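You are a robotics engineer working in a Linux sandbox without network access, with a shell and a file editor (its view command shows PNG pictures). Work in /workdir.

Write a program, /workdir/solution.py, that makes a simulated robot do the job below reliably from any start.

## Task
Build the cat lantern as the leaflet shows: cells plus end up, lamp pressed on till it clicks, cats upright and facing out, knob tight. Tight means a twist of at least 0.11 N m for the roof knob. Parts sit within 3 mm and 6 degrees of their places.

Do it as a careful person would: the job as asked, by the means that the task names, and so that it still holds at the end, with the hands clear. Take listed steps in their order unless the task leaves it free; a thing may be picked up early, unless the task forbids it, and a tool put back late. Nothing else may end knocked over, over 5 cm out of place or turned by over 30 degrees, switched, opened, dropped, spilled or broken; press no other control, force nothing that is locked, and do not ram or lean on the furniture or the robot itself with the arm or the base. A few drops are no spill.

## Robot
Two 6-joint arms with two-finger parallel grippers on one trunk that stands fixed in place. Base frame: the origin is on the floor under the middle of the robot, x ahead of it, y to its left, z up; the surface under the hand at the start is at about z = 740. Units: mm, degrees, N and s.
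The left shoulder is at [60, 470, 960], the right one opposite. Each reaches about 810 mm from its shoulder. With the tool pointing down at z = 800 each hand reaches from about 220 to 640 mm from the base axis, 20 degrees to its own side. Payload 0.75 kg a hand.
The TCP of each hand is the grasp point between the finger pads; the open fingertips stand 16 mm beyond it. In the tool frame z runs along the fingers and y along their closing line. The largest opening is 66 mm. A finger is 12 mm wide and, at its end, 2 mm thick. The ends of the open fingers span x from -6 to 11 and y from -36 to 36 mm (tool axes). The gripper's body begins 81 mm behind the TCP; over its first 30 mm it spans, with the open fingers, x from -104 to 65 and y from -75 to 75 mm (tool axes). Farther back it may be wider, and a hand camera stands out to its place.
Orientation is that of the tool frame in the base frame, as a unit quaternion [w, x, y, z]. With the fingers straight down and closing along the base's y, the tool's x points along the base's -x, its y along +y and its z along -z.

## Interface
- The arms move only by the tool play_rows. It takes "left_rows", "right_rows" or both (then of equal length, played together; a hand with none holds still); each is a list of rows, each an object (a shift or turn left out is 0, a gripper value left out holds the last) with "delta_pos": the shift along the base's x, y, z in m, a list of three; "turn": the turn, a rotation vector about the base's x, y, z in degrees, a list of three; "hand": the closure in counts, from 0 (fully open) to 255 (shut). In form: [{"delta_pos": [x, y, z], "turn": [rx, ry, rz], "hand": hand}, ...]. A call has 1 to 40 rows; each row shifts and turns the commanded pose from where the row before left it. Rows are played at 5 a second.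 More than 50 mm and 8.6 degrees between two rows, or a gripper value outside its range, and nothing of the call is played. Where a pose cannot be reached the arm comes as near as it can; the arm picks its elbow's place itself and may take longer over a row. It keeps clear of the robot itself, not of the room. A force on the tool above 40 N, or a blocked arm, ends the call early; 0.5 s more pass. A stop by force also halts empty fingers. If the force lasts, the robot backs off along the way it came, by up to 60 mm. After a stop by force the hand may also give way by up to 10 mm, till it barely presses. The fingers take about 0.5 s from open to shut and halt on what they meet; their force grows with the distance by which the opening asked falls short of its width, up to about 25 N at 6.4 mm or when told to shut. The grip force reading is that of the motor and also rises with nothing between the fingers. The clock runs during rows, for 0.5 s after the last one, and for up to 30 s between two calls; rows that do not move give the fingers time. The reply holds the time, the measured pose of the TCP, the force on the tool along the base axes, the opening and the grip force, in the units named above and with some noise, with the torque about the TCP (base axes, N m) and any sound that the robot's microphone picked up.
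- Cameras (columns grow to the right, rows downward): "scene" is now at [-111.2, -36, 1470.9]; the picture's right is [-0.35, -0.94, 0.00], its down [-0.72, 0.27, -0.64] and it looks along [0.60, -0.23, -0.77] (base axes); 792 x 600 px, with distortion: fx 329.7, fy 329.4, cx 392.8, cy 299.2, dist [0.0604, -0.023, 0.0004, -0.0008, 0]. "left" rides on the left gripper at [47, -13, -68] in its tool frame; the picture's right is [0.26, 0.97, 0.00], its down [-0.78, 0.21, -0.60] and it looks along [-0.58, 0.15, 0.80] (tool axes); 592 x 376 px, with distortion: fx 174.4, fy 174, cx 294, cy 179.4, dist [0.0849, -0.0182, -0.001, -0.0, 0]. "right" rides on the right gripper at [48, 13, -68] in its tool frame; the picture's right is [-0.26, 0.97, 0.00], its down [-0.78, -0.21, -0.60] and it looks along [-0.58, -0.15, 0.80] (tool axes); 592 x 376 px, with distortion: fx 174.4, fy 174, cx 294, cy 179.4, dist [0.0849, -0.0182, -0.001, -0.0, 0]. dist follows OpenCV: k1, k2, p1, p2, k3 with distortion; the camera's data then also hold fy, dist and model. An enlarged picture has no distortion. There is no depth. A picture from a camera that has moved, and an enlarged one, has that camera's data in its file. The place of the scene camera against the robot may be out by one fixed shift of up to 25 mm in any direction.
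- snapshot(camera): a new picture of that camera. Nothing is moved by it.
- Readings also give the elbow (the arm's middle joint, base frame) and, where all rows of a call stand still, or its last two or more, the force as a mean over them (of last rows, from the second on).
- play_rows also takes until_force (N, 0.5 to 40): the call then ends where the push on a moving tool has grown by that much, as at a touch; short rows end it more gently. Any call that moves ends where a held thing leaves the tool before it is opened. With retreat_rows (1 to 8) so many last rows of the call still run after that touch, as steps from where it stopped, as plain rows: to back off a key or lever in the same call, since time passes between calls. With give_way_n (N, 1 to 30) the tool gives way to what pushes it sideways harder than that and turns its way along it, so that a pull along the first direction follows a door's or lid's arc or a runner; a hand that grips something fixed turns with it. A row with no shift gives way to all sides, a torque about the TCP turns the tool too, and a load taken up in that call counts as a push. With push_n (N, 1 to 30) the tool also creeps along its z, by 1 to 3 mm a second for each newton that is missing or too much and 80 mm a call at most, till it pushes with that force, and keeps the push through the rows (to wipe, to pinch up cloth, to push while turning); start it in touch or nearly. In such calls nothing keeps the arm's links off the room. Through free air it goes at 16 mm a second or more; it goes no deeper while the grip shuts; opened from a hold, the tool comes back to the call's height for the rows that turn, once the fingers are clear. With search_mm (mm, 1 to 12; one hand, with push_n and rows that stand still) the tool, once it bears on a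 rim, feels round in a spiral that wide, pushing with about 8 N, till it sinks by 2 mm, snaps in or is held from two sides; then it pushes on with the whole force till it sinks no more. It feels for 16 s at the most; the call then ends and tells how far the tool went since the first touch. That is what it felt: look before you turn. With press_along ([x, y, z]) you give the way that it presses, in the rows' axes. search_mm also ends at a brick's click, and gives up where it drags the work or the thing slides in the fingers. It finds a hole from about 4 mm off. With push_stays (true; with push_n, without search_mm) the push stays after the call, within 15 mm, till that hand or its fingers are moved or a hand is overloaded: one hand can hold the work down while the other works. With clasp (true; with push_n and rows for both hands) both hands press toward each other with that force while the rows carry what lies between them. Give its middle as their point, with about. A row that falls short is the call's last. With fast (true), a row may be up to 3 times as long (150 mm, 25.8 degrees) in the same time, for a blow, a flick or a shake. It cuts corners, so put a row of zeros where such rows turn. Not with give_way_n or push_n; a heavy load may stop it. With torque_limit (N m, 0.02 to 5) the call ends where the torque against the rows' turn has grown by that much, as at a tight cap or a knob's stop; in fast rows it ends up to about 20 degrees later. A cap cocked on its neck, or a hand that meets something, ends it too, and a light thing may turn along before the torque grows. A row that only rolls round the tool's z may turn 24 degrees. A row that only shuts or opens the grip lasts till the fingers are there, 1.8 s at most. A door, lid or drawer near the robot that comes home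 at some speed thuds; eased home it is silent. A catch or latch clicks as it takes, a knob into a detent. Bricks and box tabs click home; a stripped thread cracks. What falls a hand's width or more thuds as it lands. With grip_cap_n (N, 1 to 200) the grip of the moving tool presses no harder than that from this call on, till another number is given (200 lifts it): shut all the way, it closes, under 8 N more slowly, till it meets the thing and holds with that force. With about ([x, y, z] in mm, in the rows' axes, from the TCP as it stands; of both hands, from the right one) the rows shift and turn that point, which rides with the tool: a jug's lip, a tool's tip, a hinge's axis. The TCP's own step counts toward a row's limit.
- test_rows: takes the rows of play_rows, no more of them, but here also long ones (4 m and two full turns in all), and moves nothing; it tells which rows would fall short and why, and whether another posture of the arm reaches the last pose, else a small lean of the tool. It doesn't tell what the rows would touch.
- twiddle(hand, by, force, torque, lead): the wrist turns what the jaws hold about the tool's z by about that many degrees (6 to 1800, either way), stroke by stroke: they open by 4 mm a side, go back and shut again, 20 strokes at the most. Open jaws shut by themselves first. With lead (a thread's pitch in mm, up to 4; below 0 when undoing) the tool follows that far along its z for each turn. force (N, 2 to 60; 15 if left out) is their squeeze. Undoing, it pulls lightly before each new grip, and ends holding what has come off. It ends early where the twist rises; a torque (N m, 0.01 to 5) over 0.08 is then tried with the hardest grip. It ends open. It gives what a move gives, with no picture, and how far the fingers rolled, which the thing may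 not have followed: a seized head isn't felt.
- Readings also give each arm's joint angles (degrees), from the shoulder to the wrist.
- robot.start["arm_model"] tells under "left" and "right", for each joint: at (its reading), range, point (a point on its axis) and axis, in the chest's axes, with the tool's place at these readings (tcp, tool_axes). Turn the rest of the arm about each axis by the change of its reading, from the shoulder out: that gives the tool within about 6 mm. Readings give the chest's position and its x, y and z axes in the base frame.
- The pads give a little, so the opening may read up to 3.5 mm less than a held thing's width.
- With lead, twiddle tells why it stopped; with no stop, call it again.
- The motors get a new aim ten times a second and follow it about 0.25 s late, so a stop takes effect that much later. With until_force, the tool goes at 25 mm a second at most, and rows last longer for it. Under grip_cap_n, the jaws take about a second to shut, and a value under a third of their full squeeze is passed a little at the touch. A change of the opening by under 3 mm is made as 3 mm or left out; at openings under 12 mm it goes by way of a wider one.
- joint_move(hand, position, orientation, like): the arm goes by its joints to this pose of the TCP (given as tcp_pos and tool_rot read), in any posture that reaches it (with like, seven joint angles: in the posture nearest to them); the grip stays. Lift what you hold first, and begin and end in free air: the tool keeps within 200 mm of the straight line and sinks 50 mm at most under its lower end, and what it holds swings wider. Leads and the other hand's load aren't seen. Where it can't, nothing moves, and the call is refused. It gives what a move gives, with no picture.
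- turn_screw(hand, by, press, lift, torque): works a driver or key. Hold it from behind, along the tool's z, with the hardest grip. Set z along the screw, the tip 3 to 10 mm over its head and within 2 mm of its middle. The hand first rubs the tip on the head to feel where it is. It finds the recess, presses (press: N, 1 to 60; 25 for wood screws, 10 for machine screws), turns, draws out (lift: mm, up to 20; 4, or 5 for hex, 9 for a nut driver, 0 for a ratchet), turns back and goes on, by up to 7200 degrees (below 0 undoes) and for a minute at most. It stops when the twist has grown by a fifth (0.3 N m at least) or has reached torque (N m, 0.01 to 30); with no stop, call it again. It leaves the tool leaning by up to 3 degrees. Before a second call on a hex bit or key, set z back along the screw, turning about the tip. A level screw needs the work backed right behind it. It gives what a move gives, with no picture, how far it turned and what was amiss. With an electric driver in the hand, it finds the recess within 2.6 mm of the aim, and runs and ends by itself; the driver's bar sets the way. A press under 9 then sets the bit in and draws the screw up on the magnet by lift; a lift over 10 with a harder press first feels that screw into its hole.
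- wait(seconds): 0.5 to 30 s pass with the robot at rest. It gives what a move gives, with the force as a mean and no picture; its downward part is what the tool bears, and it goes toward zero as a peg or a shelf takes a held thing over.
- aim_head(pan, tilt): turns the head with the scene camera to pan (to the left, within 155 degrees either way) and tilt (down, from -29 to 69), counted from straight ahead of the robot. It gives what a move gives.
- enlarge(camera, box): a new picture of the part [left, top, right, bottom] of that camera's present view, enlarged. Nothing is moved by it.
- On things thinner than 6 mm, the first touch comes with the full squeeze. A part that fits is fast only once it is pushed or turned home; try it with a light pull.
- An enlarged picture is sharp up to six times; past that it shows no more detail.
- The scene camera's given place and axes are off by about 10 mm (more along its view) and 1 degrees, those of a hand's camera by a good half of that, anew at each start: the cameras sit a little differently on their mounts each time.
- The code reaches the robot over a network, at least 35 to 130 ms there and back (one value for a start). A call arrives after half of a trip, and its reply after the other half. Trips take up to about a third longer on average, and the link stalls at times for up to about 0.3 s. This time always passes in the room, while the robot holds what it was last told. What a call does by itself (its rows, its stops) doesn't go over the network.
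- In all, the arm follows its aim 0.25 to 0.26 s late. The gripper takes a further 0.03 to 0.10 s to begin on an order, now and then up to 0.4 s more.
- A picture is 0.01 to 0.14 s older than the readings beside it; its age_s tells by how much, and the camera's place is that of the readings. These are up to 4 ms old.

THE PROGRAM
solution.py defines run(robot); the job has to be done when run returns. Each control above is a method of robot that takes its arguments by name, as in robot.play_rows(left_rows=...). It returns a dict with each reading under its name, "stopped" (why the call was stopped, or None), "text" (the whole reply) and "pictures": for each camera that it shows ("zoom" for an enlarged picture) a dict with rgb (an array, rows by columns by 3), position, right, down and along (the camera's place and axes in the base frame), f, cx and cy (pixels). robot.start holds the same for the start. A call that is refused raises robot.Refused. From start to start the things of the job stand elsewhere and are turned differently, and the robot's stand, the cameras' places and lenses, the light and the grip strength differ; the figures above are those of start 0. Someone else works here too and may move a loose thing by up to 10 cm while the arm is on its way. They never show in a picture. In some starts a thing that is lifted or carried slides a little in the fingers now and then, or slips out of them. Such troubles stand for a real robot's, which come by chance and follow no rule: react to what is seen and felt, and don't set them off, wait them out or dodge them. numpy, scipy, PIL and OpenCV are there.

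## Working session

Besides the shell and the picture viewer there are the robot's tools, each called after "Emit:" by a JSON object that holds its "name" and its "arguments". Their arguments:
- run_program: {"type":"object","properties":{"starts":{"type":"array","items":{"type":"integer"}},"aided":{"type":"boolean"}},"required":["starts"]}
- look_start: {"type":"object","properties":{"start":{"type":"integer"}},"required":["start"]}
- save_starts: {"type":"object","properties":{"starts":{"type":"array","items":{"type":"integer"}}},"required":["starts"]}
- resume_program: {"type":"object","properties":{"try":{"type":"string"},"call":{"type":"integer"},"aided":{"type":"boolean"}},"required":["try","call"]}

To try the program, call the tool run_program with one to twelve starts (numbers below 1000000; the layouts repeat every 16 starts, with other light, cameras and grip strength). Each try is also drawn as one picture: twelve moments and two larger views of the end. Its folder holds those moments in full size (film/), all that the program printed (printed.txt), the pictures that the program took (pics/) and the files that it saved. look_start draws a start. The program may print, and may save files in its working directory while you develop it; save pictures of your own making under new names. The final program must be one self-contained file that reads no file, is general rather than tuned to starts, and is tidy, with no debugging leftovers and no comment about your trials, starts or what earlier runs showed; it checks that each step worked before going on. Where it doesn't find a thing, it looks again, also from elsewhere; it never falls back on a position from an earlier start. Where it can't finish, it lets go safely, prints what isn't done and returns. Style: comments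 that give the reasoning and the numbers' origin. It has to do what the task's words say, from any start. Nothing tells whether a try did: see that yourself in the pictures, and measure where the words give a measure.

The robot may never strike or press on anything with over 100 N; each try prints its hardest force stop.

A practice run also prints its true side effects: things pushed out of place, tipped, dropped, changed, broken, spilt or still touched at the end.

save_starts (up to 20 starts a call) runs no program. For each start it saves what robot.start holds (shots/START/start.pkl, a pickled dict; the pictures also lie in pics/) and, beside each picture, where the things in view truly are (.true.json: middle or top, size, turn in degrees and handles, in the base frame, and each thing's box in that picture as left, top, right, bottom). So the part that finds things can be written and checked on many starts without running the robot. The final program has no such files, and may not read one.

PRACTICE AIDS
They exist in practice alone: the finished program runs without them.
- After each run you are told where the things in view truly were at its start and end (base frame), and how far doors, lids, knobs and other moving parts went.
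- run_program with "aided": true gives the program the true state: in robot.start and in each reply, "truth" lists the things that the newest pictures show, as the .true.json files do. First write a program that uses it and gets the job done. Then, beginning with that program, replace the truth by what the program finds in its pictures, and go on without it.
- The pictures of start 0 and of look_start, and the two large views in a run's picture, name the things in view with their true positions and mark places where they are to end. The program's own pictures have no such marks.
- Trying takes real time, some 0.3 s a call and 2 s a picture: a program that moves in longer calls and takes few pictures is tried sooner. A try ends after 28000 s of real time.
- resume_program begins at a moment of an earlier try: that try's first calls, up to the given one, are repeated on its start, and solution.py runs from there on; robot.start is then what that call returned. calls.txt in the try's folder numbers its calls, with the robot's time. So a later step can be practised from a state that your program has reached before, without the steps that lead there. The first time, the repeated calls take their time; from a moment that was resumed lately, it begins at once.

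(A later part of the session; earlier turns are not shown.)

```bash
cd /workdir && cat src/35_plan_view.py src/40_arm.py src/45_hand.py src/50_room.py
```

```text
# ---------------------------------------------------------------- finding the board from far off

def drawn_flat(eye, things, corner, size, step):
    """The things as seen from eye, thrown onto the board's plane: rows along y, step mm a pixel."""
    image = np.zeros((size[1], size[0], 3), np.float32)
    triangles = np.concatenate([carry(t.place(), t.shape.triangles) for t in things])
    colours = np.concatenate([t.shape.colours for t in things])
    rays = triangles - eye
    shown = np.flatnonzero(((np.cross(rays[:, 0], rays[:, 1]) * rays[:, 2]).sum(1) < 0)
                           & (rays[..., 2].max(1) < -20))
    spots = (eye - rays * eye[2] / np.minimum(rays[..., 2:], -20))[..., :2]
    spots = np.round((spots - corner) / step * 16).astype(np.int32)
    for k in shown[np.argsort(triangles[shown, :, 2].mean(1))]:
        cv2.fillConvexPoly(image, spots[k], colours[k].tolist(), cv2.LINE_8, 4)
    return image


def contrast(image, valid, blur):
    """How each pixel's colour stands out from its surroundings, whatever the light."""
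    weight = valid[..., None].astype(np.float32)
    level = np.log(image + 30) * weight
    around = cv2.GaussianBlur(level, (0, 0), blur) / (cv2.GaussianBlur(weight, (0, 0), blur)[..., None] + 1e-3)
    return np.tanh(2 * (level - around)) * weight


def board_offset(view, things, covers, reach, yaws):
    """The shift and turn in the board's plane that take a camera to its place, and the match (0 to 1).

    The picture is thrown onto that plane, and a drawing of the things is slid over it.
    """
    step, half = 3, np.array([BOARD_X, BOARD_Y])
    drawing = drawn_flat(view.camera.place()[:3, 3], things, -half, 2 * half // step, step)
    pattern = contrast(drawing, drawing.any(2), 10)
    size = 2 * (half + reach) // step
    grid = np.stack([*np.meshgrid(np.arange(size[0]), np.arange(size[1])), np.zeros(size[::-1])], -1)
    grid = grid * step - [*(half + reach), 0]
    covered = view.covered(covers)
    best = (-1, None)
    for yaw in yaws:
        pixels = view.project(carry(at(yaw=yaw), grid))
        valid = view.inside(pixels) & (view.read(covered, pixels)[..., 0] == 0)
        seen = contrast(view.read(view.smooth, pixels), valid, 10)
        power = cv2.matchTemplate(np.float32(valid), (pattern ** 2).sum(2), cv2.TM_CCORR)
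        clutter = cv2.matchTemplate((seen ** 2).sum(2), np.ones_like(pattern[..., 0]), cv2.TM_CCORR)
        score = cv2.matchTemplate(seen, pattern, cv2.TM_CCORR) / np.sqrt(
            np.maximum(power, 0.2 * (pattern ** 2).sum()) * np.maximum(clutter, 1))
        _, top, _, spot = cv2.minMaxLoc(score)
        if top > best[0]:
            best = (top, inv(at(yaw=yaw) @ at(*(np.array(spot) * step - reach))))
    return best[1], best[0]


def register(view, frame, things, others, reach):
    """Moves a frame that bears a camera, from up to reach mm off, till its picture fits the things."""
    offset, match = board_offset(view, things, others, reach, range(-9, 10, 3))
    frame.T = offset @ frame.T
    # What is left after that is mostly a swing of the camera about the board's middle.
    J = transfer(frame.T)
    frame.cov = J @ spread((3, 3, 8), 2) @ J.T
    for _ in range(2):
        agree, count, (cov,) = fit([view], things, [frame], others)
        frame.cov = 0.1 * frame.cov + cov
    frame.cov = cov
    return agree if match > 0.25 else 0
# ---------------------------------------------------------------- kinematics
# Lengths as in robot.start["arm_model"].  Joints: waist, shoulder, elbow, forearm roll, wrist
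# pitch, wrist roll.  The limits keep some degrees from the joints' ends, from a straight elbow
# (11 degrees) and from a straight wrist, where the robot's own solver might change posture.

UPPER_ARM, FOREARM, HAND = np.array([59.55, 0, 300]), 300, 199.744
LOWEST = np.array([-120, -60, 20, -160, 10, -168])
HIGHEST = np.array([120, 66, 160, 160, 120, 168])


def about(axis, angle):
    """Rotation matrices about the coordinate axis 0, 1 or 2, for any number of angles."""
    c, s = np.cos(np.asarray(angle) * RAD), np.sin(np.asarray(angle) * RAD)
    R = np.zeros(c.shape + (3, 3))
    i, j = (axis + 1) % 3, (axis + 2) % 3
    R[..., axis, axis], R[..., i, i], R[..., j, j], R[..., i, j], R[..., j, i] = 1, c, c, -s, s
    return R


def chain(q):
    """The tool's pose in the shoulder's frame, and a point and the axis of each joint."""
    R = [about(2, q[0])]
    for axis, angle in zip((1, 1, 2, 1, 2), q[1:]):
        R.append(R[-1] @ about(axis, angle))
    elbow = R[1] @ UPPER_ARM
    wrist = elbow + R[2][:, 2] * FOREARM
    points = np.array([0 * Z, 0 * Z, elbow, wrist, wrist, wrist])
    axes = np.array([r[:, k] for r, k in zip(R, (2, 1, 1, 2, 1, 2))])
    return pose(wrist + R[5][:, 2] * HAND, R[5]), points, axes


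def leverage(q, point):
    """How a point on the tool shifts (mm) and turns (degrees) with a degree of each joint: 6 x 6."""
    _, points, axes = chain(q)
    return np.c_[np.cross(axes, point - points) * RAD, axes].T


def joints_for(T):
    """The joints, elbow up, that give these tool poses; a straight elbow where out of reach."""
    wrist = T[..., :3, 3] - T[..., :3, 2] * HAND
    upper, crank = norm(UPPER_ARM), np.arctan2(UPPER_ARM[0], UPPER_ARM[2])
    bend = np.arccos(np.clip(((wrist ** 2).sum(-1) - upper ** 2 - FOREARM ** 2) / (2 * upper * FOREARM), -1, 1))
    lean = (np.arctan2(norm(wrist[..., :2], axis=-1), wrist[..., 2])
            - np.arctan2(FOREARM * np.sin(bend), upper + FOREARM * np.cos(bend)))
    waist = np.arctan2(wrist[..., 1], wrist[..., 0])
    M = np.swapaxes(about(2, waist / RAD) @ about(1, (lean + bend) / RAD), -1, -2) @ T[..., :3, :3]
    return np.stack([waist, lean - crank, bend + crank, np.arctan2(M[..., 1, 2], M[..., 0, 2]),
                     np.arccos(np.clip(M[..., 2, 2], -1, 1)), np.arctan2(M[..., 2, 1], -M[..., 2, 0])], -1) / RAD


def room_in_joints(q):
    return np.minimum(q - LOWEST, HIGHEST - q).min(-1)


def weight_on_joints(q):
    """The torques (N m) of the arm's own weight, from the masses of a ViperX 300's links."""
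    T, points, axes = chain(q)
    elbow, wrist = points[2:4]
    masses = ((1, 0.79, 0.68 * elbow), (2, 0.32, elbow + 0.35 * (wrist - elbow)),
              (3, 0.41, elbow + 0.84 * (wrist - elbow)), (4, 0.115, wrist + 45 * T[:3, 2]),
              (5, 0.6, wrist + 120 * T[:3, 2] - 12 * T[:3, 0]))
    return sum(kg * 0.00981 * (np.cross(Z, middle - points) * axes).sum(1) * (np.arange(6) <= link)
               for link, kg, middle in masses)
# ---------------------------------------------------------------- an arm

SAG = np.array([0, 0.13, 0.17, 0.8, 0.8, 0.8])       # degrees that a joint gives per N m
PLAY = np.array([0.12, 0.14, 0.1, 0.18, 0.2, 0.17])  # degrees that friction leaves it behind its command,
DRAG = np.array([0, 0.09, 0.08, 0.1, 0.1, 0.1])      # and how many more per N m
WOBBLE = spread(0.6, 0.18)                           # how far any move strays from its aim, by chance
WIDEST = 66.0
# What is unknown of an arm at first: the zeros of its joints, its shoulder's place against the
# board (as far as the scene camera is off) and its camera's place on the hand.
DOUBT = np.array([0.6, 0.6, 0.6, 2.5, 2.5, 2.5, 15, 15, 5, 0.3, 0.3, 1.5, 5, 5, 5, 0.6, 0.6, 0.6])
SCATTER = spread(0.4, 0.15)                          # what a calibrated arm is still off by


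def quaternion_pose(position, q):
    return pose(position, Rotation.from_quat(np.roll(q, -1)).as_matrix())


def camera_pose(picture):
    axes = np.array([picture['right'], picture['down'], picture['along']]).T
    return pose(picture['position'], Rotation.from_matrix(axes).as_matrix())


class Arm:
    """An arm, its calibration against the board, and moves that allow for its soft joints."""

    def __init__(self, robot, side):
        self.robot, self.side = robot, side
        self.sign = 1 if side == 'left' else -1
        self.shoulder = at(60, 470 * self.sign, 960)
        self.stand = self.shoulder
        self.errors, self.doubt, self.sightings = np.zeros(18), np.diag(DOUBT ** 2), []
        self.local = np.eye(4)
        self.cap, self.sounds, self.goal, self.shunned = 200, [], None, []
        self.tool = Frame(np.eye(4))
        self.lens = inv(self.reading(robot.start)) @ camera_pose(robot.start['pictures'][side])
        self.camera = Frame(self.lens, parent=self.tool)
        self.fingers = [Frame(np.eye(4), parent=self.tool, shape=shape) for shape in FINGERS]
        self.forearm = Frame(np.eye(4), shape=LOWER_ARM)
        self.body = [*self.fingers, Frame(np.eye(4), parent=self.tool, shape=PALMS[side]), self.forearm]
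        self.read(robot.start)
        # For each joint an offset and factors on its sag and its play; then how far off self.sent may be.
        self.habits = np.repeat([0.0, 1, 1], 6)
        self.habit_doubt = np.diag(np.repeat([0.04, 0.15, 0.2, 0], 6) ** 2)
        self.lose_track()

    def reading(self, reply):
        return quaternion_pose(reply[self.side + '_tcp_pos'], reply[self.side + '_tool_rot'])

    def read(self, reply):
        """Takes the readings.  Joint angles and tool pose are both rounded, so they are averaged."""
        q = np.delete(reply[self.side + '_joint angles'], 2) * np.array([-self.sign, 1, 1] * 2)
        q[5] *= -self.sign
        T, told = chain(q)[0], inv(self.shoulder) @ self.reading(reply)
        J = leverage(q, T[:3, 3])
        miss = np.r_[told[:3, 3] - T[:3, 3], turn_of(told @ inv(T))]
        self.q = q + np.linalg.solve(J.T @ J + 2 * np.eye(6), J.T @ miss)
        self.width = reply[self.side + '_gripper_width']
        self.twist = -np.dot(reply[self.side + '_torque'], self.reading(reply)[:3, 2])
        self.sounds += [reply['heard']] if reply.get('heard') else []
        #dbg self.force = np.array(reply[self.side + '_ft_force'])
        self.update()

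    def update(self):
        self.tool.T = self.tool_at(self.q)
        self.camera.T = nudged(self.lens, self.errors[12:])
        for finger, way in zip(self.fingers, (1, -1)):
            finger.T = at(y=way * self.width / 2)
        self.forearm.T = self.tool.T @ self.wrist(self.q)

    def wrist(self, q):
        """The forearm's end in the tool's frame."""
        q = q + self.errors[:6]
        return pose(-HAND * Z, about(2, -q[..., 5]) @ about(1, -q[..., 4]))

    def base(self):
        return self.local @ nudged(self.stand, self.errors[6:12])

    def tool_at(self, q):
        """Where the tool truly is, in the board's frame, at these joint readings."""
        return self.base() @ chain(q + self.errors[:6])[0]

    def joints(self, T):
        return joints_for(inv(self.base()) @ T) - self.errors[:6]

    def camera_at(self, q):
        """The camera's pose at these readings, and how it changes with each of the errors."""
        T = chain(q + self.errors[:6])[0] @ nudged(self.lens, self.errors[12:])
        J = np.kron(np.eye(2), T[:3, :3].T) @ leverage(q + self.errors[:6], T[:3, 3])
        return nudged(self.stand, self.errors[6:12]) @ T, np.c_[J, transfer(T), np.eye(6)]

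    def tool_doubt(self):
        J = transfer(inv(self.camera.T)) @ self.camera_at(self.q)[1]
        return J @ self.doubt @ J.T + SCATTER

    def calibrate(self):
        """Adds the tool's pose as just measured, and finds the errors that explain all such poses."""
        J = transfer(self.camera.T)
        self.sightings.append((self.q, self.camera.place(), np.linalg.inv(J @ (self.tool.cov + SCATTER) @ J.T)))
        for _ in range(3):
            information, pull = np.diag(DOUBT ** -2), -self.errors / DOUBT ** 2
            for q, seen, weight in self.sightings:
                T, J = self.camera_at(q)
                miss = change_of(T, seen)
                weight = weight / (1 + miss @ weight @ miss / 12)
                information, pull = information + J.T @ weight @ J, pull + J.T @ weight @ miss
            self.doubt = np.linalg.inv(information)
            self.errors = self.errors + self.doubt @ pull
        self.local = np.eye(4)
        self.update()

    def shift(self, motion):
        """Carries all that is known of the arm's place along with a motion against the board."""
        self.stand, self.local = motion @ self.stand, np.eye(4)
        self.sightings = [(q, motion @ seen, weight) for q, seen, weight in self.sightings]
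        self.update()

    def anchor(self, seen):
        """Makes the readings agree, in postures near this one, with the camera's pose as seen."""
        self.update()
        self.local = nudged(np.eye(4), change_of(np.eye(4), seen @ inv(self.camera.place()) @ self.local))
        self.update()

    def lag(self, q, way, push=0 * Z):
        """The matrix that gives, from the habits, how far each joint stays behind its command.

        way is the sign of each joint's motion, and push the force (N) that the tool is to exert.
        """
        load = weight_on_joints(q) + leverage(q, chain(q)[0][:3, 3])[:3].T @ push / -(1000 * RAD)
        return np.hstack([np.eye(6), np.diag(-SAG * load), np.diag(way * (PLAY + DRAG * np.abs(load)))])

    def lose_track(self):
        """Guesses the commanded pose anew, after the robot has changed it by itself."""
        self.sent = chain(self.q + self.lag(self.q, 0) @ self.habits)[0]
        self.habit_doubt[18:], self.habit_doubt[:, 18:] = 0, 0
        self.habit_doubt[18:, 18:] = spread(8, 0.5)

    def learn(self, command, way):
        """A Kalman filter's step: the joints that were sliding at a move's end show their lag."""
        sliding = np.abs(way) > 0.9
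        J = leverage(self.q, chain(self.q)[0][:3, 3])
        back = np.linalg.solve(J.T @ J + 0.01 * np.eye(6), J.T)
        H = np.hstack([self.lag(self.q, way), back])[sliding]
        miss = (command - self.q)[sliding] - H[:, :18] @ self.habits
        noise = (back @ WOBBLE @ back.T + 0.07 ** 2 * np.eye(6))[np.ix_(sliding, sliding)]
        self.habit_doubt[:6, :6] += 0.01 ** 2 * np.eye(6)
        surprise = miss @ np.linalg.solve(H @ self.habit_doubt @ H.T + noise, miss)
        #dbg if surprise>15: dbg('   surprise',self.side,surprise,miss,sliding*1)
        if surprise > 40:
            self.habit_doubt[18:, 18:] += spread(3, 0.3)
        gain = self.habit_doubt @ H.T @ np.linalg.inv(H @ self.habit_doubt @ H.T + noise)
        step = gain @ miss
        self.habits += step[:18]
        self.sent = pose(self.sent[:3, 3] - step[18:21], turn(-step[21:]) @ self.sent[:3, :3])
        self.habit_doubt -= gain @ H @ self.habit_doubt

    def follow(self, path, free=True, push=0, **stops):
        """Moves through these joint readings, a row for each, and returns the last reply.

        Each joint is commanded ahead by its lag, and by its share of a downward push (N): a
        command that merely lay deeper would shove sideways too, as the joints are not equally
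        stiff.  The last row takes push and play back, or the joints would creep on.  Only free
        moves are learned from.
        """
        path = np.array([self.q, *path])
        last, commands = len(path) - 1, []
        forces = np.minimum(np.arange(last + 1) / min(last, 3), 1)[:, None] * -Z * push
        aims = np.array([q + (self.lag(q, 0, f) - self.lag(q, 0)) @ self.habits for q, f in zip(path, forces)])
        for k in range(1, last + 1):
            way = np.clip((aims[min(k + 1, last)] - aims[max(k - 3, 0)]) / 0.05, -1, 1)
            commands.append(path[k] + self.lag(path[k], way, forces[k]) @ self.habits)
        rest = path[-1] + self.lag(path[-1], 0) @ self.habits
        reply = self.send([chain(q)[0] for q in commands + commands[-1:] * 2 + [rest]], **stops)
        if free and not reply['stopped']:
            self.learn(commands[-1], way * ((self.q - path[max(last - 3, 0)]) * way > 0.05))
        return reply

    def send(self, poses, **stops):
        """Plays rows that take the commanded pose through these poses of the shoulder's frame."""
        rows = []
        for T in poses:
            shift, swing = T[:3, 3] - self.sent[:3, 3], turn_of(T @ inv(self.sent))
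            count = int(max(norm(shift) / 49, norm(swing) / 8.5)) + 1
            rows += [{'delta_pos': (shift / count / 1000).tolist(), 'turn': (swing / count).tolist()}] * count
            self.sent = T
        for start in range(0, len(rows), 40):
            reply = self.robot.play_rows(**{self.side + '_rows': rows[start:start + 40]}, **stops)
            self.read(reply)
            if reply['stopped']:
                self.lose_track()
                break
        return reply

    def swing(self, stops, pace=1):
        """Goes by the joints through these joint readings; at pace 1 nearly as fast as rows may."""
        path, q = [], self.q
        for goal in stops:
            probes = [chain(p)[0] for p in np.linspace(q, goal, 9)]
            steps = np.array([change_of(a, b) for a, b in zip(probes, probes[1:])])
            count = int(8 / pace * max(norm(steps[:, :3], axis=1).max() / 42, norm(steps[:, 3:], axis=1).max() / 8)) + 1
            path += list(np.linspace(q, goal, count + 1)[1:])
            q = goal
        # The last two rows are halved, so that the arm does not swing past its goal.
        before = ([self.q] + path)[-2]
        return self.follow(path[:-1] + [0.4 * before + 0.6 * q, 0.1 * before + 0.9 * q, q])

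    def slide(self, T, pace=15, free=True, push=0):
        """Goes straight to a tool pose, by pace mm a row."""
        change = change_of(self.tool.T, T)
        count = int(max(norm(change[:3]) / pace, norm(change[3:]) / 4)) + 1
        shares = [*np.arange(1, count) / count, *[1 - 0.25 / count] * int(norm(change[:3]) > 6), 1]
        return self.follow([self.joints(nudged(self.tool.T, change * share)) for share in shares], free, push)

    def grip(self, width, most=200):
        """Sets the opening; 0 shuts the fingers, with their full force or with so many newtons at most."""
        counts = int(np.clip(round(255 * (1 - width / WIDEST)), 0, 255))
        cap, self.cap = {'grip_cap_n': most} if most != self.cap else {}, most
        self.read(self.robot.play_rows(**{self.side + '_rows': [{'hand': counts}]}, **cap))
# ---------------------------------------------------------------- keeping clear

def sprinkled(shape, gap):
    """Points all over a shape, about gap mm apart."""
    points = []
    for a, b, c in shape.triangles:
        steps = np.linspace(0, 1, int(2 * max(norm(b - a), norm(c - a), norm(c - b)) / gap) + 2)
        u, v = (w[np.add.outer(steps, steps) < 1.001, None] for w in np.meshgrid(steps, steps))
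        points.append(a + u * (b - a) + v * (c - a))
    points = np.concatenate([shape.triangles.reshape(-1, 3), *points])
    return points[np.unique(np.floor(points / gap), axis=0, return_index=True)[1]]


TIP_POINTS = sprinkled(FINGERS[0], 3)
TIP_POINTS = TIP_POINTS[TIP_POINTS[:, 2] > -16]
ROOT_POINTS = sprinkled(FINGERS[0], 8)
ROOT_POINTS = ROOT_POINTS[ROOT_POINTS[:, 2] < -14]
PALM_POINTS = {side: sprinkled(shape, 12) for side, shape in PALMS.items()}
FOREARM_POINTS = sprinkled(LOWER_ARM, 22)


def hand_points(side, width):
    """Points on the fingers' ends, on their roots and on the rest of the hand."""
    pairs = [np.r_[p + Y * width / 2, p * [1, -1, 1] - Y * width / 2] for p in (TIP_POINTS, ROOT_POINTS)]
    return [*pairs, PALM_POINTS[side]]


class Room:
    """The height of what stands on the table, in tenths of a mm on a millimetre grid in the board's frame."""

    CORNER, SIZE = np.array([-480, -760]), (900, 1520)

    def __init__(self, things):
        heights = np.full(self.SIZE[::-1], 10 * TABLE_Z, np.int16)
        triangles = np.concatenate([carry(t.place(), t.shape.triangles) for t in things])
        triangles = triangles[np.cross(triangles[:, 1] - triangles[:, 0], triangles[:, 2] - triangles[:, 0])[:, 2] > 1e-6]
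        spots = np.round((triangles[..., :2] - self.CORNER) * 16).astype(np.int32)
        tops = triangles[..., 2].max(1)
        for k in np.argsort(tops):
            cv2.fillConvexPoly(heights, spots[k], round(10 * tops[k]), cv2.LINE_8, 4)
        self.grown = {0: heights}

    def height(self, points, margin=0):
        """The greatest height within margin mm of each point."""
        if margin not in self.grown:
            less = max(m for m in self.grown if m < margin)
            disc = cv2.getStructuringElement(cv2.MORPH_ELLIPSE, (2 * (margin - less) + 1,) * 2)
            self.grown[margin] = cv2.dilate(self.grown[less], disc)
        u, v = (np.clip((points[..., k] - self.CORNER[k] + 0.5).astype(np.int32), 0, self.SIZE[k] - 1) for k in (0, 1))
        return self.grown[margin][v, u] / np.float32(10)

    def clear(self, poses, points, margin):
        """For each pose, whether these points of its frame stay margin mm beside everything, or half that over it."""
        poses = poses.astype(np.float32)
        placed = np.float32(points) @ poses[:, :3, :3].transpose(0, 2, 1) + poses[:, None, :3, 3]
        return (placed[..., 2] > self.height(placed, margin) + margin / 2).all(1)

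    def takes_hand(self, poses, side, width, margins):
        """For each tool pose, whether the fingers' ends, their roots and the palm keep their margins."""
        good = np.ones(len(poses), bool)
        for points, margin in zip(hand_points(side, width), margins):
            good[good] = self.clear(poses[good], points, margin)
        return good
```

```bash
cd /workdir && cat src/52_parts.py src/55_finding.py
```

```text
# ---------------------------------------------------------------- the kinds of parts

ALL_ROUND = [*range(-165, 181, 15), -7, 7]
FROM_ABOVE = [*range(-30, 31, 15), -7, 7]
KNOB_RIM = Z * 17


def pinches(point, width, tilts, yaws=(0,), cost=0):
    """Grips at a point of a part: the tool's pose in the part's frame, the width and a cost.

    The fingers close along the part's y, turned by a yaw; at tilt 0 they come from above.
    """
    turns = np.array([about(2, yaw) @ about(1, 180 - tilt) for yaw in yaws for tilt in tilts])
    return [(G, width, cost) for G in pose(point - turns @ PINCH, turns)]


class Kind:
    """A shape, how often it repeats in a turn about its z, and the ways to lie and to be held.

    From the height entry over its seat it may first touch the lantern; below caught it is surely
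    guided, by parts of the kind bearer or else by the base.  Let go, it stays proud mm over its
    seat; it may be let go at any of the heights in drops over that.
    """

    def __init__(self, name, shape, folds, rests, grips, entry, caught, bearer=None, proud=0, drops=(0,)):
        self.name, self.shape, self.folds = name, shape, folds
        self.entry, self.caught, self.bearer, self.proud, self.drops = entry, caught, bearer, proud, drops
        self.points = sprinkled(shape, 3)
        self.turns = pose(R=about(2, np.arange(folds) * 360 / folds))
        self.rests = [about(2, yaw) @ about(1, tilt) for tilt, yaws in rests for yaw in yaws]
        self.stands = rests[0][0] == 0
        self.grips, self.widths, self.costs = (np.array(column) for column in zip(*grips))


class Part(Frame):
    """A part; it is astray once it has left the place where it was laid out, till it has a seat."""

    def __init__(self, kind, T):
        super().__init__(T, shape=kind.shape)
        self.kind, self.points = kind, kind.points
        self.seat, self.width, self.astray = None, None, False

    def middle(self):
        return carry(self.place(), self.shape.middle)


CELLS = Kind('cell', CELL, 24, [(0, [0]), (90, range(0, 360, 15))],
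             [g for z in (41, 25, 10) for g in pinches(Z * z, 14, ALL_ROUND)]
             + pinches(Z * 45, 14, range(-15, 16, 5), cost=1), 18, 14.2)
LAMPS = Kind('lamp', LAMP, 24, [(0, [0]), (148, range(0, 360, 30))],
             [g for tilt in FROM_ABOVE for g in pinches(Z * (15 + abs(tilt) / 16), 20, [tilt])]
             + pinches(Z * 6.3, 45.5, ALL_ROUND, cost=2), 8.1, 4.4, proud=2.2)
DIFFUSERS = Kind('diffuser', DIFFUSER, 24, [(0, [0]), (180, [0]), (90, range(0, 360, 20))],
                 pinches(Z * 9, 27, ALL_ROUND), 11.3, 6.5, LAMPS)
POSTS = Kind('post', POST, 3, [(90, range(0, 360, 10))],
             [g for z in (74, 50, 26) for g in pinches(Z * z, 17, ALL_ROUND, range(0, 120, 15))], 12, 7.9)
PANELS = Kind('panel', PANEL, 1, [(90, range(0, 360, 10)), (-90, range(0, 360, 10))],
              [g for y, z in ((0, 61), (-12, 62), (12, 62), (-14, 44), (14, 44), (-14, 26), (14, 26))
               for g in pinches(Y * y + Z * z, 3, ALL_ROUND + [-52, -37, -22, 22, 37, 52], (90, -90), abs(y) / 30)],
              79.1, 69, POSTS, drops=(0, 8, 16))
FRAMES = Kind('top frame', FRAME, 6, [(0, range(0, 60, 5))],
              pinches(X * CORNER * np.cos(30 * RAD) + Z * 5.5, 10, FROM_ABOVE, (90, -90)), 7, 2.5, POSTS)
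ROOFS = Kind('roof', ROOF, 6, [(0, range(0, 60, 5))], pinches(Z * 41.5, 27.7, FROM_ABOVE, [30]), 6.5, 2.8, FRAMES)
KNOBS = Kind('knob', KNOB, 24, [(0, [0]), (180, [0]), (90, range(0, 360, 20)), (68, range(0, 360, 20))],
             pinches(KNOB_RIM, 26.6, ALL_ROUND), 9.3, 9, ROOFS, proud=7.5)

# The leaflet's steps: the parts' poses in the finished lantern.  A panel's cat is on its -x face.
STEPS = [(CELLS, [at(yaw=120 * k) @ at(CUP, 0, 8.5) for k in range(3)]),
         (LAMPS, [at(z=58.5)]),
         (DIFFUSERS, [at(z=67.4)]),
         (POSTS, [at(yaw=30 + 60 * k) @ at(CORNER, 0, 8.6) for k in range(6)]),
         (PANELS, [at(yaw=60 * k) @ at(CORNER * np.cos(30 * RAD), 0, 20.4, 180) for k in range(6)]),
         (FRAMES, [at(z=92.5)]),
         (ROOFS, [at(z=93.7)]),
         (KNOBS, [at(z=141.3)])]


def kit_in_holders():
    """The parts that come in holders of their own.  The panels lean back in their racks' play."""
    return [Part(FRAMES, at(*FRAME_REST)), *(Part(POSTS, at(*p, 1, -90)) for p in POST_HOLDERS),
            *(Part(PANELS, pose((*p, 0.3), turn(Y * 2.3))) for p in PANEL_RACKS)]
# ---------------------------------------------------------------- finding loose parts
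# Edges that no known thing explains mark the spots.  There each way that a part can lie is
# tried against the edges, and the best guesses are fitted and checked for their colours.

SEARCHED = (-250, 185, -480, 540)     # the table's near part, from its edge to the leaflet: x, x, y, y
# How far light and shade move a colour: its brightness, red against green and green against
# blue, as logarithms.  The cells' glossy blue mirrors the wood, and the diffuser glows.
SHADING = {BLUE: (0.5, 0.3, 0.33), WHITE: (0.3, 0.08, 0.12), AMBER: (0.35, 0.2, 0.25), GOLD: (0.4, 0.12, 0.2),
           BROWN: (0.25, 0.1, 0.14), YELLOW: (0.3, 0.1, 0.2), CREAM: (0.3, 0.08, 0.13), BLACK: (0.5, 0.15, 0.2),
           ORANGE: (0.3, 0.15, 0.2)}


def doubt_at(part, shift, angle):
    """A part's covariance from deviations along and about the board's axes, at the part's middle."""
    J = transfer(inv(pose(part.middle())) @ part.place())
    return J @ spread(shift, angle) @ J.T


def sightings(views, part, most=3):
    """The views that show a part largest."""
    sizes = [v.f / carry(inv(v.camera.place()), part.middle())[2] * v.inside(v.project(part.middle()), -10) for v in views]
    return [views[k] for k in np.argsort(sizes)[::-1][:most] if sizes[k] > 0]


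def hues(rgb):
    level = np.log(np.asarray(rgb, float) + 12)
    return np.stack([level.mean(-1), level[..., 0] - level[..., 1], level[..., 1] - level[..., 2]], -1)


def shown(view, spots, thing, others):
    """Which of these pixels show the thing, and the colours that it has there."""
    triangles, owners = view.surfaces([thing] + [t for t in others if t is not thing] + view.covers)
    owners = np.r_[owners, [[-1, 0]]][view.cast(triangles, spots)[1]]
    mine = owners[:, 0] == 0
    return spots[mine], thing.shape.colours[owners[mine, 1]]


def note_light(view, board, others):
    """Notes the colour of a view's light, which the board's wood shows."""
    spots = np.stack(np.meshgrid(np.arange(8, view.size[0], 16), np.arange(8, view.size[1], 16)), -1).reshape(-1, 2)
    spots, colours = shown(view, spots, board, others)
    spots = spots[(colours == WOOD).all(1)]
    if len(spots) >= 20:
        view.light = hues(np.percentile(view.read(view.smooth, spots), 60, axis=0)) - hues(WOOD)
    return view


def colour_match(views, part, others):
    """How well the pictures have the part's colours where it should show: 0 to 1."""
    misses = {}
    for view in views:
        corners = view.project(carry(part.place(), part.points[::5]))
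        spots = np.stack(np.meshgrid(*np.linspace(corners.min(0), corners.max(0), 22).T), -1).reshape(-1, 2)
        spots, colours = shown(view, spots[view.inside(spots)], part, others)
        for colour, leeway in SHADING.items():
            mine = spots[(colours == colour).all(1)]
            if len(mine) > 5:
                miss = (np.median(hues(view.read(view.smooth, mine)), 0) - view.light - hues(colour)) / leeway
                misses.setdefault(colour, []).append(miss @ miss)
    return np.exp(-np.mean([np.median(m) for m in misses.values()]) / 12) if misses else 0


def stray_spots(view, known):
    """Pixels round which a view has many edges that the known things do not explain."""
    view.edge_distances()
    explained = cv2.dilate(view.covered(view.covers), np.ones((9, 9), np.uint8))
    for spot in np.round(Outline(view, known, [], most=20000).pixels).astype(int):
        cv2.circle(explained, tuple(spot.tolist()), 4, 1, -1)
    v, u = np.nonzero(view.found & (explained == 0))
    slope = norm(np.hypot(view.gx[v, u], view.gy[v, u]), axis=1)
    ground = view.on_level(np.c_[u, v], 10)
    mm = carry(inv(view.camera.place()), ground)[:, 2] / view.f
    x0, x1, y0, y1 = SEARCHED
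    length = np.histogram2d(ground[:, 0], ground[:, 1], [np.arange(x0, x1, 3), np.arange(y0, y1, 3)],
                            weights=np.clip(mm, 0, 1.5) * slope / (slope + 8 * view.faint))[0]
    length = cv2.GaussianBlur(length.astype(np.float32), (0, 0), 2.7) * 46
    spots = []
    while length.max() > 4 and len(spots) < 60:
        i, j = np.unravel_index(length.argmax(), length.shape)
        spots.append(view.project([x0 + 3 * i + 1.5, y0 + 3 * j + 1.5, 10]))
        cv2.circle(length, (int(j), int(i)), 6, 0, -1)
    return spots


def coloured(view, spot, kind):
    """Whether one of a kind's colours shows within 15 mm of a pixel."""
    grid = np.stack(np.meshgrid(*[np.arange(-15, 16, 2)] * 2, 0), -1).reshape(-1, 3)
    seen = hues(view.read(view.smooth, view.project(view.on_level(spot, 10) + grid))) - view.light
    return any((norm((seen - hues(colour)) / leeway, axis=1) < 1.7).mean() > 0.03
               for colour, leeway in SHADING.items() if (kind.shape.colours == colour).all(1).any())


def guesses(kind, view, spot):
    """The ways that a part of this kind can lie under a pixel: level, or leaning on the board's edge."""
    near = 6 + 0.8 * kind.shape.radius
    for R in kind.rests:
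        turned = (kind.points - kind.shape.middle) @ R.T
        for level, lean in ((0, 0), (TABLE_Z, 0), (TABLE_Z, 16), (TABLE_Z, 34)):
            middle = view.on_level(spot, level - turned[:, 2].min())
            beyond = np.abs(middle[:2]) - [BOARD_X, BOARD_Y]
            if lean:
                sides = np.flatnonzero((np.abs(beyond) < near) & (beyond.max() < near) & (R[2, 2] > 0.9))
                tilts = [turn(np.cross(Z, np.eye(3)[k] * np.sign(middle[k])) * lean) for k in sides]
            else:
                tilts = [np.eye(3)] if (beyond.max() > -5 if level else beyond.max() < near) else []
            for tilt in tilts:
                middle = view.on_level(spot, level - (turned @ tilt[2]).min())
                part = Part(kind, pose(middle, tilt @ R) @ pose(-kind.shape.middle))
                rocking = 6 if lean else 0.7 if abs(R[2, 2]) > 0.99 else 3
                part.cov = doubt_at(part, (2, 2, 2 if lean else 0.3), (rocking, rocking, 6))
                yield part


def slid_to_edges(part, view):
    """Slides a guess over the table to where its outline fits best; returns how much that stands out."""
    outline = Outline(view, [part], [], most=45, whole=True)
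    if len(outline.pixels) < 12:
        return 0
    middle = part.middle()
    scale = view.f / carry(inv(view.camera.place()), middle)[2]
    step = max(1, round(1.1 * scale))
    reach = int(min(0.7 * part.shape.radius + 4, 26) * scale / step)
    offsets = np.arange(-reach, reach + 1) * step
    way = np.round(np.arctan2(outline.normal[:, 1], outline.normal[:, 0]) * 8 / np.pi).astype(int) % 8
    u, v = (np.clip(outline.pixels[:, k, None].astype(int) + offsets, 0, view.size[k] - 1) for k in (0, 1))
    near = view.edge_distances()[way[:, None, None], v[:, :, None], u[:, None]] / 4 / max(1.3, 1.1 * scale)
    score = (1 / (1 + near * near)).mean(0)
    i, j = np.unravel_index(score.argmax(), score.shape)
    part.T = shifted(part.T, view.on_level(view.project(middle) + offsets[[j, i]], middle[2]) - middle)
    return score.max() - score.mean()


def rests(part, room, slack):
    """Whether a part could lie there, give or take slack mm: inside nothing, and borne under its middle."""
    points = carry(part.place(), part.points)
    if (points[:, 2] < room.height(points) - slack).mean() > 0.1:
        return False
    borne = points[points[:, 2] < room.height(points, 2) + slack, :2] - part.middle()[:2]
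    return len(borne) > 0 and max(borne.min(0).max(), -borne.max(0).min()) < 3 + slack


def overlap(part, other):
    gaps = cKDTree(carry(other.place(), other.points)).query(carry(part.place(), part.points))[0]
    return (gaps < 3).mean() > 0.1


def rating(part, views, known):
    """Fits a guess to some views, and tells how well they bear it out: 0 to 1."""
    agree, count, _ = fit(views, [part], [part], known)
    #dbg part.note=(agree,count,colour_match(views, part, known))
    # Few edge points may agree by chance, so they count for less.
    return agree * count / (count + 40) * colour_match(views, part, known)


def identify(wanted, searched, views, known, least, hints=()):
    """Finds parts of the wanted kinds in the searched views or at the hints; the other views help to check them."""
    room = Room(known)
    spots = [(view, spot) for view in searched for spot in stray_spots(view, known)]
    rated = []
    for hint in hints:
        part = Part(hint.kind, hint.T)
        part.cov = doubt_at(part, 1.5, 2)
        rated.append((rating(part, sightings(views, part), known), part))
    for kind in dict.fromkeys(wanted):
        slid = [(slid_to_edges(part, view), part, view) for view, spot in spots if coloured(view, spot, kind)
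                for part in guesses(kind, view, spot)]
        tried = []
        for _, part, view in sorted(slid, key=lambda guess: -guess[0])[:300]:
            first = np.r_[part.middle(), 15 * part.T[:3, 2]]
            if any(norm(first - other) < 3 for other in tried) or not rests(part, room, 6):
                continue
            if colour_match([view], part, known) < 0.4:
                continue
            tried.append(first)
            seen = rating(part, [view] + sightings([v for v in views if v is not view], part, 2), known)
            # Most parts stand upright.
            rated.append((seen * rests(part, room, 2.5) * (1 if part.T[2, 2] > 0.7 else 0.95), part))
            if len(tried) >= 8 + 4 * wanted.count(kind):
                break
    found, wanted = [], list(wanted)
    for seen, part in sorted(rated, key=lambda guess: -guess[0]):
        #dbg part.rating=seen; ALL.append(part)
        if seen > least and part.kind in wanted and not any(overlap(part, other) for other in found):
            found.append(part)
            wanted.remove(part.kind)
    return found
```

```bash
cd /workdir && cat src/60_bench.py
```

```text
# ---------------------------------------------------------------- looking and moving at the bench

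class Trouble(Exception):
    """A step did not work."""


UPRIGHT = pose(R=turn(Y * 180))                  # the tool pointing straight down


def pointing(azimuth, tilt, roll=0):
    """The tool's axes when it leans out by tilt toward azimuth, rolled about its own z."""
    return about(2, azimuth) @ about(1, 180 - tilt) @ about(2, roll)


def around(point, size):
    """The corners of a box that reaches so far from a point."""
    return point + (np.indices((2, 2, 2)).reshape(3, -1).T * 2 - 1) * np.array(size)


class Bench:
    """The robot, the board before it and the things that are known to be there."""

    def __init__(self, robot):
        self.robot = robot
        self.arms = [Arm(robot, 'right'), Arm(robot, 'left')]
        self.eye = Frame(np.eye(4))
        self.deck = Frame(np.eye(4), shape=DECK)
        self.board, self.base = Frame(at(), shape=BOARD), Frame(at(), shape=BASE)
        self.leaflet = Frame(at(*LEAFLET_REST), shape=WEDGE)
        self.parts, self.surveyed = kit_in_holders(), False

    def other(self, arm):
        return self.arms[arm is self.arms[0]]

    def solids(self):
        return [self.board, self.base, self.deck, *self.parts, *self.arms[0].body, *self.arms[1].body]

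    def room(self, without=(), besides=()):
        things = [p for p in self.parts if p.parent is None and p not in without]
        return Room([self.board, self.base, self.deck, self.leaflet, *things, *besides])

    def look(self, arm, points=None, most=6):
        """A picture from an arm's camera, or the scene camera, enlarged on these points."""
        name, camera = (arm.side, arm.camera) if arm else ('scene', self.eye)
        lens = self.robot.start['pictures'][name]
        size = np.array(lens['rgb'].shape[1::-1])
        middle, half = size / 2, size / 2
        if points is not None:
            seen = carry(inv(camera.place()), points)
            flat = np.clip(seen[:, :2] / np.maximum(seen[:, 2:], 1), -2, 2)
            pixels = flat * (1 + lens['dist'][0] * (flat ** 2).sum(1, keepdims=True)) * lens['f']
            pixels = np.clip(pixels + [lens['cx'], lens['cy']], 0, size)
            half = half * np.clip(((np.ptp(pixels, axis=0) + 12) / size).max(), 1 / most, 1)
            middle = np.clip((pixels.min(0) + pixels.max(0)) / 2, half, size - half)
        reply = self.robot.enlarge(camera=name, box=np.round(np.r_[middle - half, middle + half]).astype(int).tolist())
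        return View(reply['pictures']['zoom'], camera)

    def rest_joints(self, arm):
        """Beside the board's end and high over it, where the arm hides nothing from the scene camera."""
        return joints_for(pose((235, 20 * arm.sign, 110), pointing(0, 10)))

    def rest(self, arm):
        if np.abs(arm.q - self.rest_joints(arm)).max() > 3:
            self.travel(arm, self.rest_joints(arm))

    def passable(self, arm, path, room, crowd, berth):
        """Whether the arm and what it holds keep clear along these joint readings, by this share of the margins."""
        poses = np.array([arm.tool_at(q) for q in path])
        tips, roots, palm = hand_points(arm.side, arm.width)
        load = [carry(p.T, p.points) for p in self.parts if p.parent is arm.tool]
        forearms = np.array([T @ arm.wrist(q) for T, q in zip(poses, path)])
        bodies = [(poses, np.concatenate([tips[::3], roots, *load]), 4), (poses, palm, 6), (forearms, FOREARM_POINTS, 10)]
        # Fast rows cut corners, so away from its ends the path needs a wider berth.
        gone = norm(poses[:, None, :3, 3] - poses[[0, -1], :3, 3], axis=2).min(1)
        for frames, points, margin in bodies:
            if not (room.clear(frames[1:], points, int(margin * berth)).all()
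                    and room.clear(frames[gone > 45], points, int(18 * berth)).all()):
                return False
            placed = points[::3] @ frames[:, :3, :3].transpose(0, 2, 1) + frames[:, None, :3, 3]
            gaps = crowd.query(placed, distance_upper_bound=41)[0].min(1)
            if (gaps < np.clip(gone * 0.6, 10, 40) * berth)[1:].any():
                return False
        return True

    def travel(self, arm, goal):
        """Takes an arm to these joint readings: straight if it can, else over the things or round them."""
        room, other = self.room(), self.other(arm)
        crowd = cKDTree(np.concatenate(
            [carry(other.tool.T, np.concatenate(hand_points(other.side, other.width))),
             carry(other.forearm.T, FOREARM_POINTS),
             *(carry(p.place(), p.points) for p in self.parts if p.parent is other.tool)]))

        def moved(q, rise, back):
            T = arm.tool_at(q)
            for inward in range(0, 200, 15):
                near = arm.joints(shifted(T, Z * rise - T[:3, 2] * back - inward * heading(q[0])))
                if near[2] > LOWEST[2]:
                    break
            return np.clip(near, LOWEST, HIGHEST)

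        routes = [[goal]]
        for rise, back in ((50, 0), (0, 70), (100, 0), (50, 120), (160, 0)):
            first, last = moved(arm.q, rise, back), moved(goal, rise, back)
            routes += [[first, goal], [last, goal], [first, last, goal]]
        routes += [[first, self.rest_joints(arm), last, goal] for first, last, _ in routes[3::3]]
        arm.goal = goal
        # Where there is no wide way, a narrow one is taken slowly.
        for berth, stops in ((berth, stops) for berth in (1, 0.5) for stops in routes):
            legs = zip([arm.q] + stops, stops)
            path = np.concatenate([np.linspace(a, b, int(np.abs((b - a) * [9, 9, 7, 4, 4, 2]).max() / 14) + 2)[1:] for a, b in legs])
            if self.passable(arm, np.r_[[arm.q], path], room, crowd, berth):
                #dbg dbg('travel',arm.side,len(stops),goal,'NARROW'*(berth<1))
                if arm.swing(stops, berth ** 1.5)['stopped']:
                    raise Trouble(f'the {arm.side} arm met something on its way')
                return
        raise Trouble(f'no clear way for the {arm.side} arm')

    def find_board(self):
        """Clears the view, and finds the board with the scene camera."""
        for arm in self.arms:
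            arm.swing([self.rest_joints(arm)])
        self.robot.aim_head(pan=0, tilt=50)
        for _ in range(3):
            picture = self.robot.enlarge(camera='scene', box=[132, 90, 660, 490])['pictures']['zoom']
            # The search spans 220 mm round the middle of both arms' reach, over a table 740 mm high.
            self.eye.T = at(-430, 60, TABLE_Z - 740) @ camera_pose(picture)
            things = [self.board, self.base, *self.parts]
            if register(View(picture, self.eye), self.eye, things, [], 220) > 0.45:
                break
        else:
            raise Trouble('the board with the kit is not in view')
        self.find_leaflet(View(picture, self.eye))
        self.deck.T = self.eye.T @ inv(camera_pose(picture))
        self.deck.T = at(*self.deck.T[:2, 3], TABLE_Z - 740, bearing(self.deck.T[:, 0]))
        for arm in self.arms:
            arm.stand = self.deck.T @ arm.shoulder
            arm.update()

    def find_leaflet(self, view):
        """Puts the leaflet in place of the wedge that has stood for it."""
        tries = [Frame(at(*LEAFLET_REST) @ at(y=y), spread((20, 25, 0.3), (0.1, 0.5, 6)), shape=LEAFLET) for y in (-60, 0, 60)]
        fits = [fit([view], [leaflet], [leaflet], self.parts)[0] for leaflet in tries]
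        #dbg dbg('leaflet',fits,tries[np.argmax(fits)].T[:3,3])
        if max(fits) > 0.75:
            self.leaflet = tries[np.argmax(fits)]

    def calibrate(self, arm):
        """Looks at the board with the wrist in several postures."""
        things = [self.board, self.base, *self.parts]
        aim = np.array([10, 190, 20] if arm.sign > 0 else [0, -40, 10])
        outward = bearing(aim - arm.stand[:3, 3])
        for aside, tilt, roll in ((0, 25, 0), (0, 45, 75), (50, 40, -20), (-45, 35, 10), (0, 15, -80), (0, 55, -10)):
            R = pointing(outward + aside * arm.sign, tilt, roll)
            poses = np.array([pose(aim - R[:, 2] * far, R) for far in range(150, 330, 15)])
            good = (room_in_joints(arm.joints(poses)) > 0) & self.room().takes_hand(poses, arm.side, WIDEST, (60, 60, 60))
            if not good.any():
                continue
            self.travel(arm, arm.joints(poses[good][0]))
            view = self.look(arm, around(aim, (110, 110, 20)), most=1.6)
            if arm.sightings:
                arm.tool.cov = arm.tool_doubt()
                agree, _, (arm.tool.cov,) = fit([view], things, [arm.tool], self.solids())
            else:
                agree = register(view, arm.tool, things, arm.body, 100)
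            #dbg dbg('cal',arm.side,agree,change_of(arm.tool_at(arm.q),arm.tool.T)); keep(view,things,self.solids(),'cal')
            if agree > 0.45:
                arm.calibrate()
            arm.update()
        if len(arm.sightings) < 4:
            raise Trouble(f'the {arm.side} camera does not make out the board')
        self.deck.T = arm.base() @ inv(arm.shoulder)

    def vantage(self, arm, point, eyes):
        """Joint readings that put an arm's camera at one of these places, with the point in plain view."""
        outward = bearing(point - arm.stand[:3, 3])
        turns = np.array([pointing(outward + aside, tilt, roll) for aside in (0, -40, 40, -90, 90)
                          for tilt in range(0, 80, 15) for roll in range(-150, 151, 30)])
        poses = np.tile(np.eye(4), (len(eyes), len(turns), 1, 1))
        poses[..., :3, :3] = turns
        poses[..., :3, 3] = np.array(eyes)[:, None] - turns @ arm.camera.T[:3, 3]
        poses = poses.reshape(-1, 4, 4)
        # The fingers fill the picture's lower part, so the point should show well above its middle.
        lenses = poses @ arm.camera.T
        seen = unit(((point - lenses[:, :3, 3])[:, None] @ lenses[:, :3, :3])[:, 0])
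        aslant = np.arccos(seen @ unit(np.array([0, -0.42, 1]))) / RAD
        q = arm.joints(poses)
        cost = aslant + 0.1 * np.abs(q - arm.q).max(1) + 10 * (np.arange(len(poses)) // len(turns))
        good = np.flatnonzero((aslant < 20) & (room_in_joints(q) > 0))
        good = good[self.room().takes_hand(poses[good], arm.side, arm.width, (25, 25, 25))]
        return q[good[np.argmin(cost[good])]] if len(good) else None

    def covers(self):
        return [self.deck, *self.arms[0].body, *self.arms[1].body]

    def known(self):
        return [self.board, self.base, *self.parts] + [self.leaflet] * (self.leaflet.shape is LEAFLET)

    def locate_tool(self, arm, view):
        """Finds an arm's pose from the known things in a view of its camera, and learns from it.

        Returns False if the things should show in the view, but do not.
        """
        arm.tool.cov = arm.tool_doubt() + SCATTER
        things = [self.board, self.base, *(p for p in self.parts if p.parent is None)]
        agree, count, (cov,) = fit([view], things, [arm.tool], self.solids())
        #dbg dbg('  tool',arm.side,agree,count,change_of(arm.tool_at(arm.q),arm.tool.T))
        if agree < 0.45 or count < 150:
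            arm.update()
            return count < 150
        seen, arm.tool.cov = arm.camera.place(), cov
        arm.calibrate()
        arm.anchor(seen)
        return True

    def follow_board(self):
        """The board slides under a sideways push of some newtons; then all else moves against it."""
        view = self.look(None, around(0 * Z, (BOARD_X, BOARD_Y, 0)))
        room = Frame(np.eye(4))
        view.camera = Frame(self.eye.T, parent=room)
        for shift, far in ((1.5, False), (12, False), (5, True)):
            room.T, room.cov = np.eye(4), spread((shift, shift, 0.02), (0.002, 0.002, shift / 6))
            if far:
                room.T = board_offset(view, [self.board, self.base], self.covers(), 120, range(-30, 31, 3))[0]
            agree = fit([view], [self.board, self.base], [room], self.solids())[0]
            if agree > 0.5:
                break
        moved = norm(change_of(np.eye(4), room.T) * [1, 1, 0, 0, 0, BOARD_Y * RAD])
        #dbg if moved>.3 or agree<.6: dbg('  board',agree,change_of(np.eye(4), room.T))
        if agree > 0.5 and moved > 0.7:
            for arm in self.arms:
                arm.shift(room.T)
            beside = [p for p in self.parts if p.parent is None and (np.abs(p.middle()[:2]) > [BOARD_X, BOARD_Y]).any()]
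            for thing in [self.eye, self.deck, self.leaflet, *beside]:
                thing.T = room.T @ thing.T

    def overview(self):
        """Enlarged pictures of the whole table from the scene camera, whose pose they refine."""
        for arm in self.arms:
            self.rest(arm)
        if self.surveyed:
            self.follow_board()
        self.surveyed = True
        views = [self.look(None, around((x, y, 0), (120, 165, 0))).freeze(self.covers())
                 for x in (-125, 85) for y in (-330, 0, 330)]
        for _ in range(2):
            self.eye.cov = transfer(self.eye.T) @ spread(1.5, 0.5) @ transfer(self.eye.T).T
            fit(views, [self.board, self.base, *self.parts], [self.eye], [], wide=False)
        return views

    def close_views(self, points):
        """Views from above these points of the table, each taken by the nearer arm."""
        views = []
        for arm in self.arms:
            for point in (np.array([x, y, 10]) for x, y in points if (y > 50) == (arm.sign > 0)):
                home = unit((arm.stand[:3, 3] - point) * [1, 1, 0])
                q = self.vantage(arm, point, [point + Z * 220 + home * k for k in (0, 50, 100, 160)])
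                if q is not None:
                    self.travel(arm, q)
                    view = self.look(arm, around(point, (125, 125, 20)), most=3)
                    self.locate_tool(arm, view)
                    views.append(view.freeze(self.covers()))
            self.rest(arm)
        return views

    def search(self, wanted, hints=()):
        """Finds parts of the wanted kinds.  hints are parts in poses where one may well be; it looks there first."""
        points = [(x, y) for x, ys in ((-150, (-300, -70, 140, 350)), (90, (-300, -70, 140, 300, 420))) for y in ys]
        batches = [points]
        if hints:
            points.sort(key=lambda point: norm(point - hints[0].middle()[:2]))
            batches = [points[:2], points[2:]]
        wanted, views, found = list(wanted), [], []

        def take(searched, least):
            for part in identify(wanted, searched, views, self.known(), least, hints) if wanted else []:
                #dbg dbg('found',part.kind.name,part.rating,part.middle(),angle_between(part.T[:3,2],Z))
                wanted.remove(part.kind)
                self.parts.append(part)
                found.append(part)

        tiles = self.overview()
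        for batch in batches:
            close = self.close_views(batch) if wanted else []
            views += [note_light(view, self.board, self.known()) for view in close + tiles * (not views)]
            for searched in [tiles] + [[view] for view in close]:
                take(searched, 0.5)
        take(views, 0.42)
        if wanted:
            raise Trouble(f'a {wanted[0].name} is nowhere to be seen')
        return found

    def measure(self, arm, part, bearers=(), focus=None):
        """Measures a part against an arm's tool, within its covariance; returns the share of it that agrees.

        The hand's camera gives the finest measure across its view, and the scene camera adds the depth.
        """
        wide = self.look(arm, around(part.middle(), 110), most=1.6)
        if not self.locate_tool(arm, wide):
            self.follow_board()
            self.locate_tool(arm, wide)
        points = carry(part.place(), part.points[::5])
        views = [self.look(None, points), self.look(arm, np.r_[points, around(part.middle(), 20)], most=5)]
        if focus is not None:
            views.append(self.look(arm, focus, most=5))
        # The scene camera's pose was found on the board, and holds less well high over it.
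        eye = views[0].camera = Frame(self.eye.T, spread(0.3 + max(part.middle()[2], 0) / 300, 0.001))
        solids, first = self.solids(), part.T
        fit(views, [part], [part], solids)
        for bearer in bearers:
            fit(views, [bearer], [bearer], solids)
        arm.tool.cov = SCATTER
        things = [self.board, self.base, part, *bearers]
        fit(views + [wide], things, [arm.tool, eye, part, *bearers], solids, wide=False)
        arm.anchor(arm.camera.place())
        agree = [Outline(view, [part], solids).agreement() for view in views]
        #dbg dbg('  measure',part.kind.name,[(round(float(a.mean()),2),len(a)) for a in agree if len(a)],change_of(first,part.T))
        #dbg for v in views: keep(v,things,solids,part.kind.name)
        weights = [0.5, 1, 1][:len(views)]
        return np.dot(weights, [a.sum() for a in agree]) / (np.dot(weights, [len(a) for a in agree]) + 15)
```

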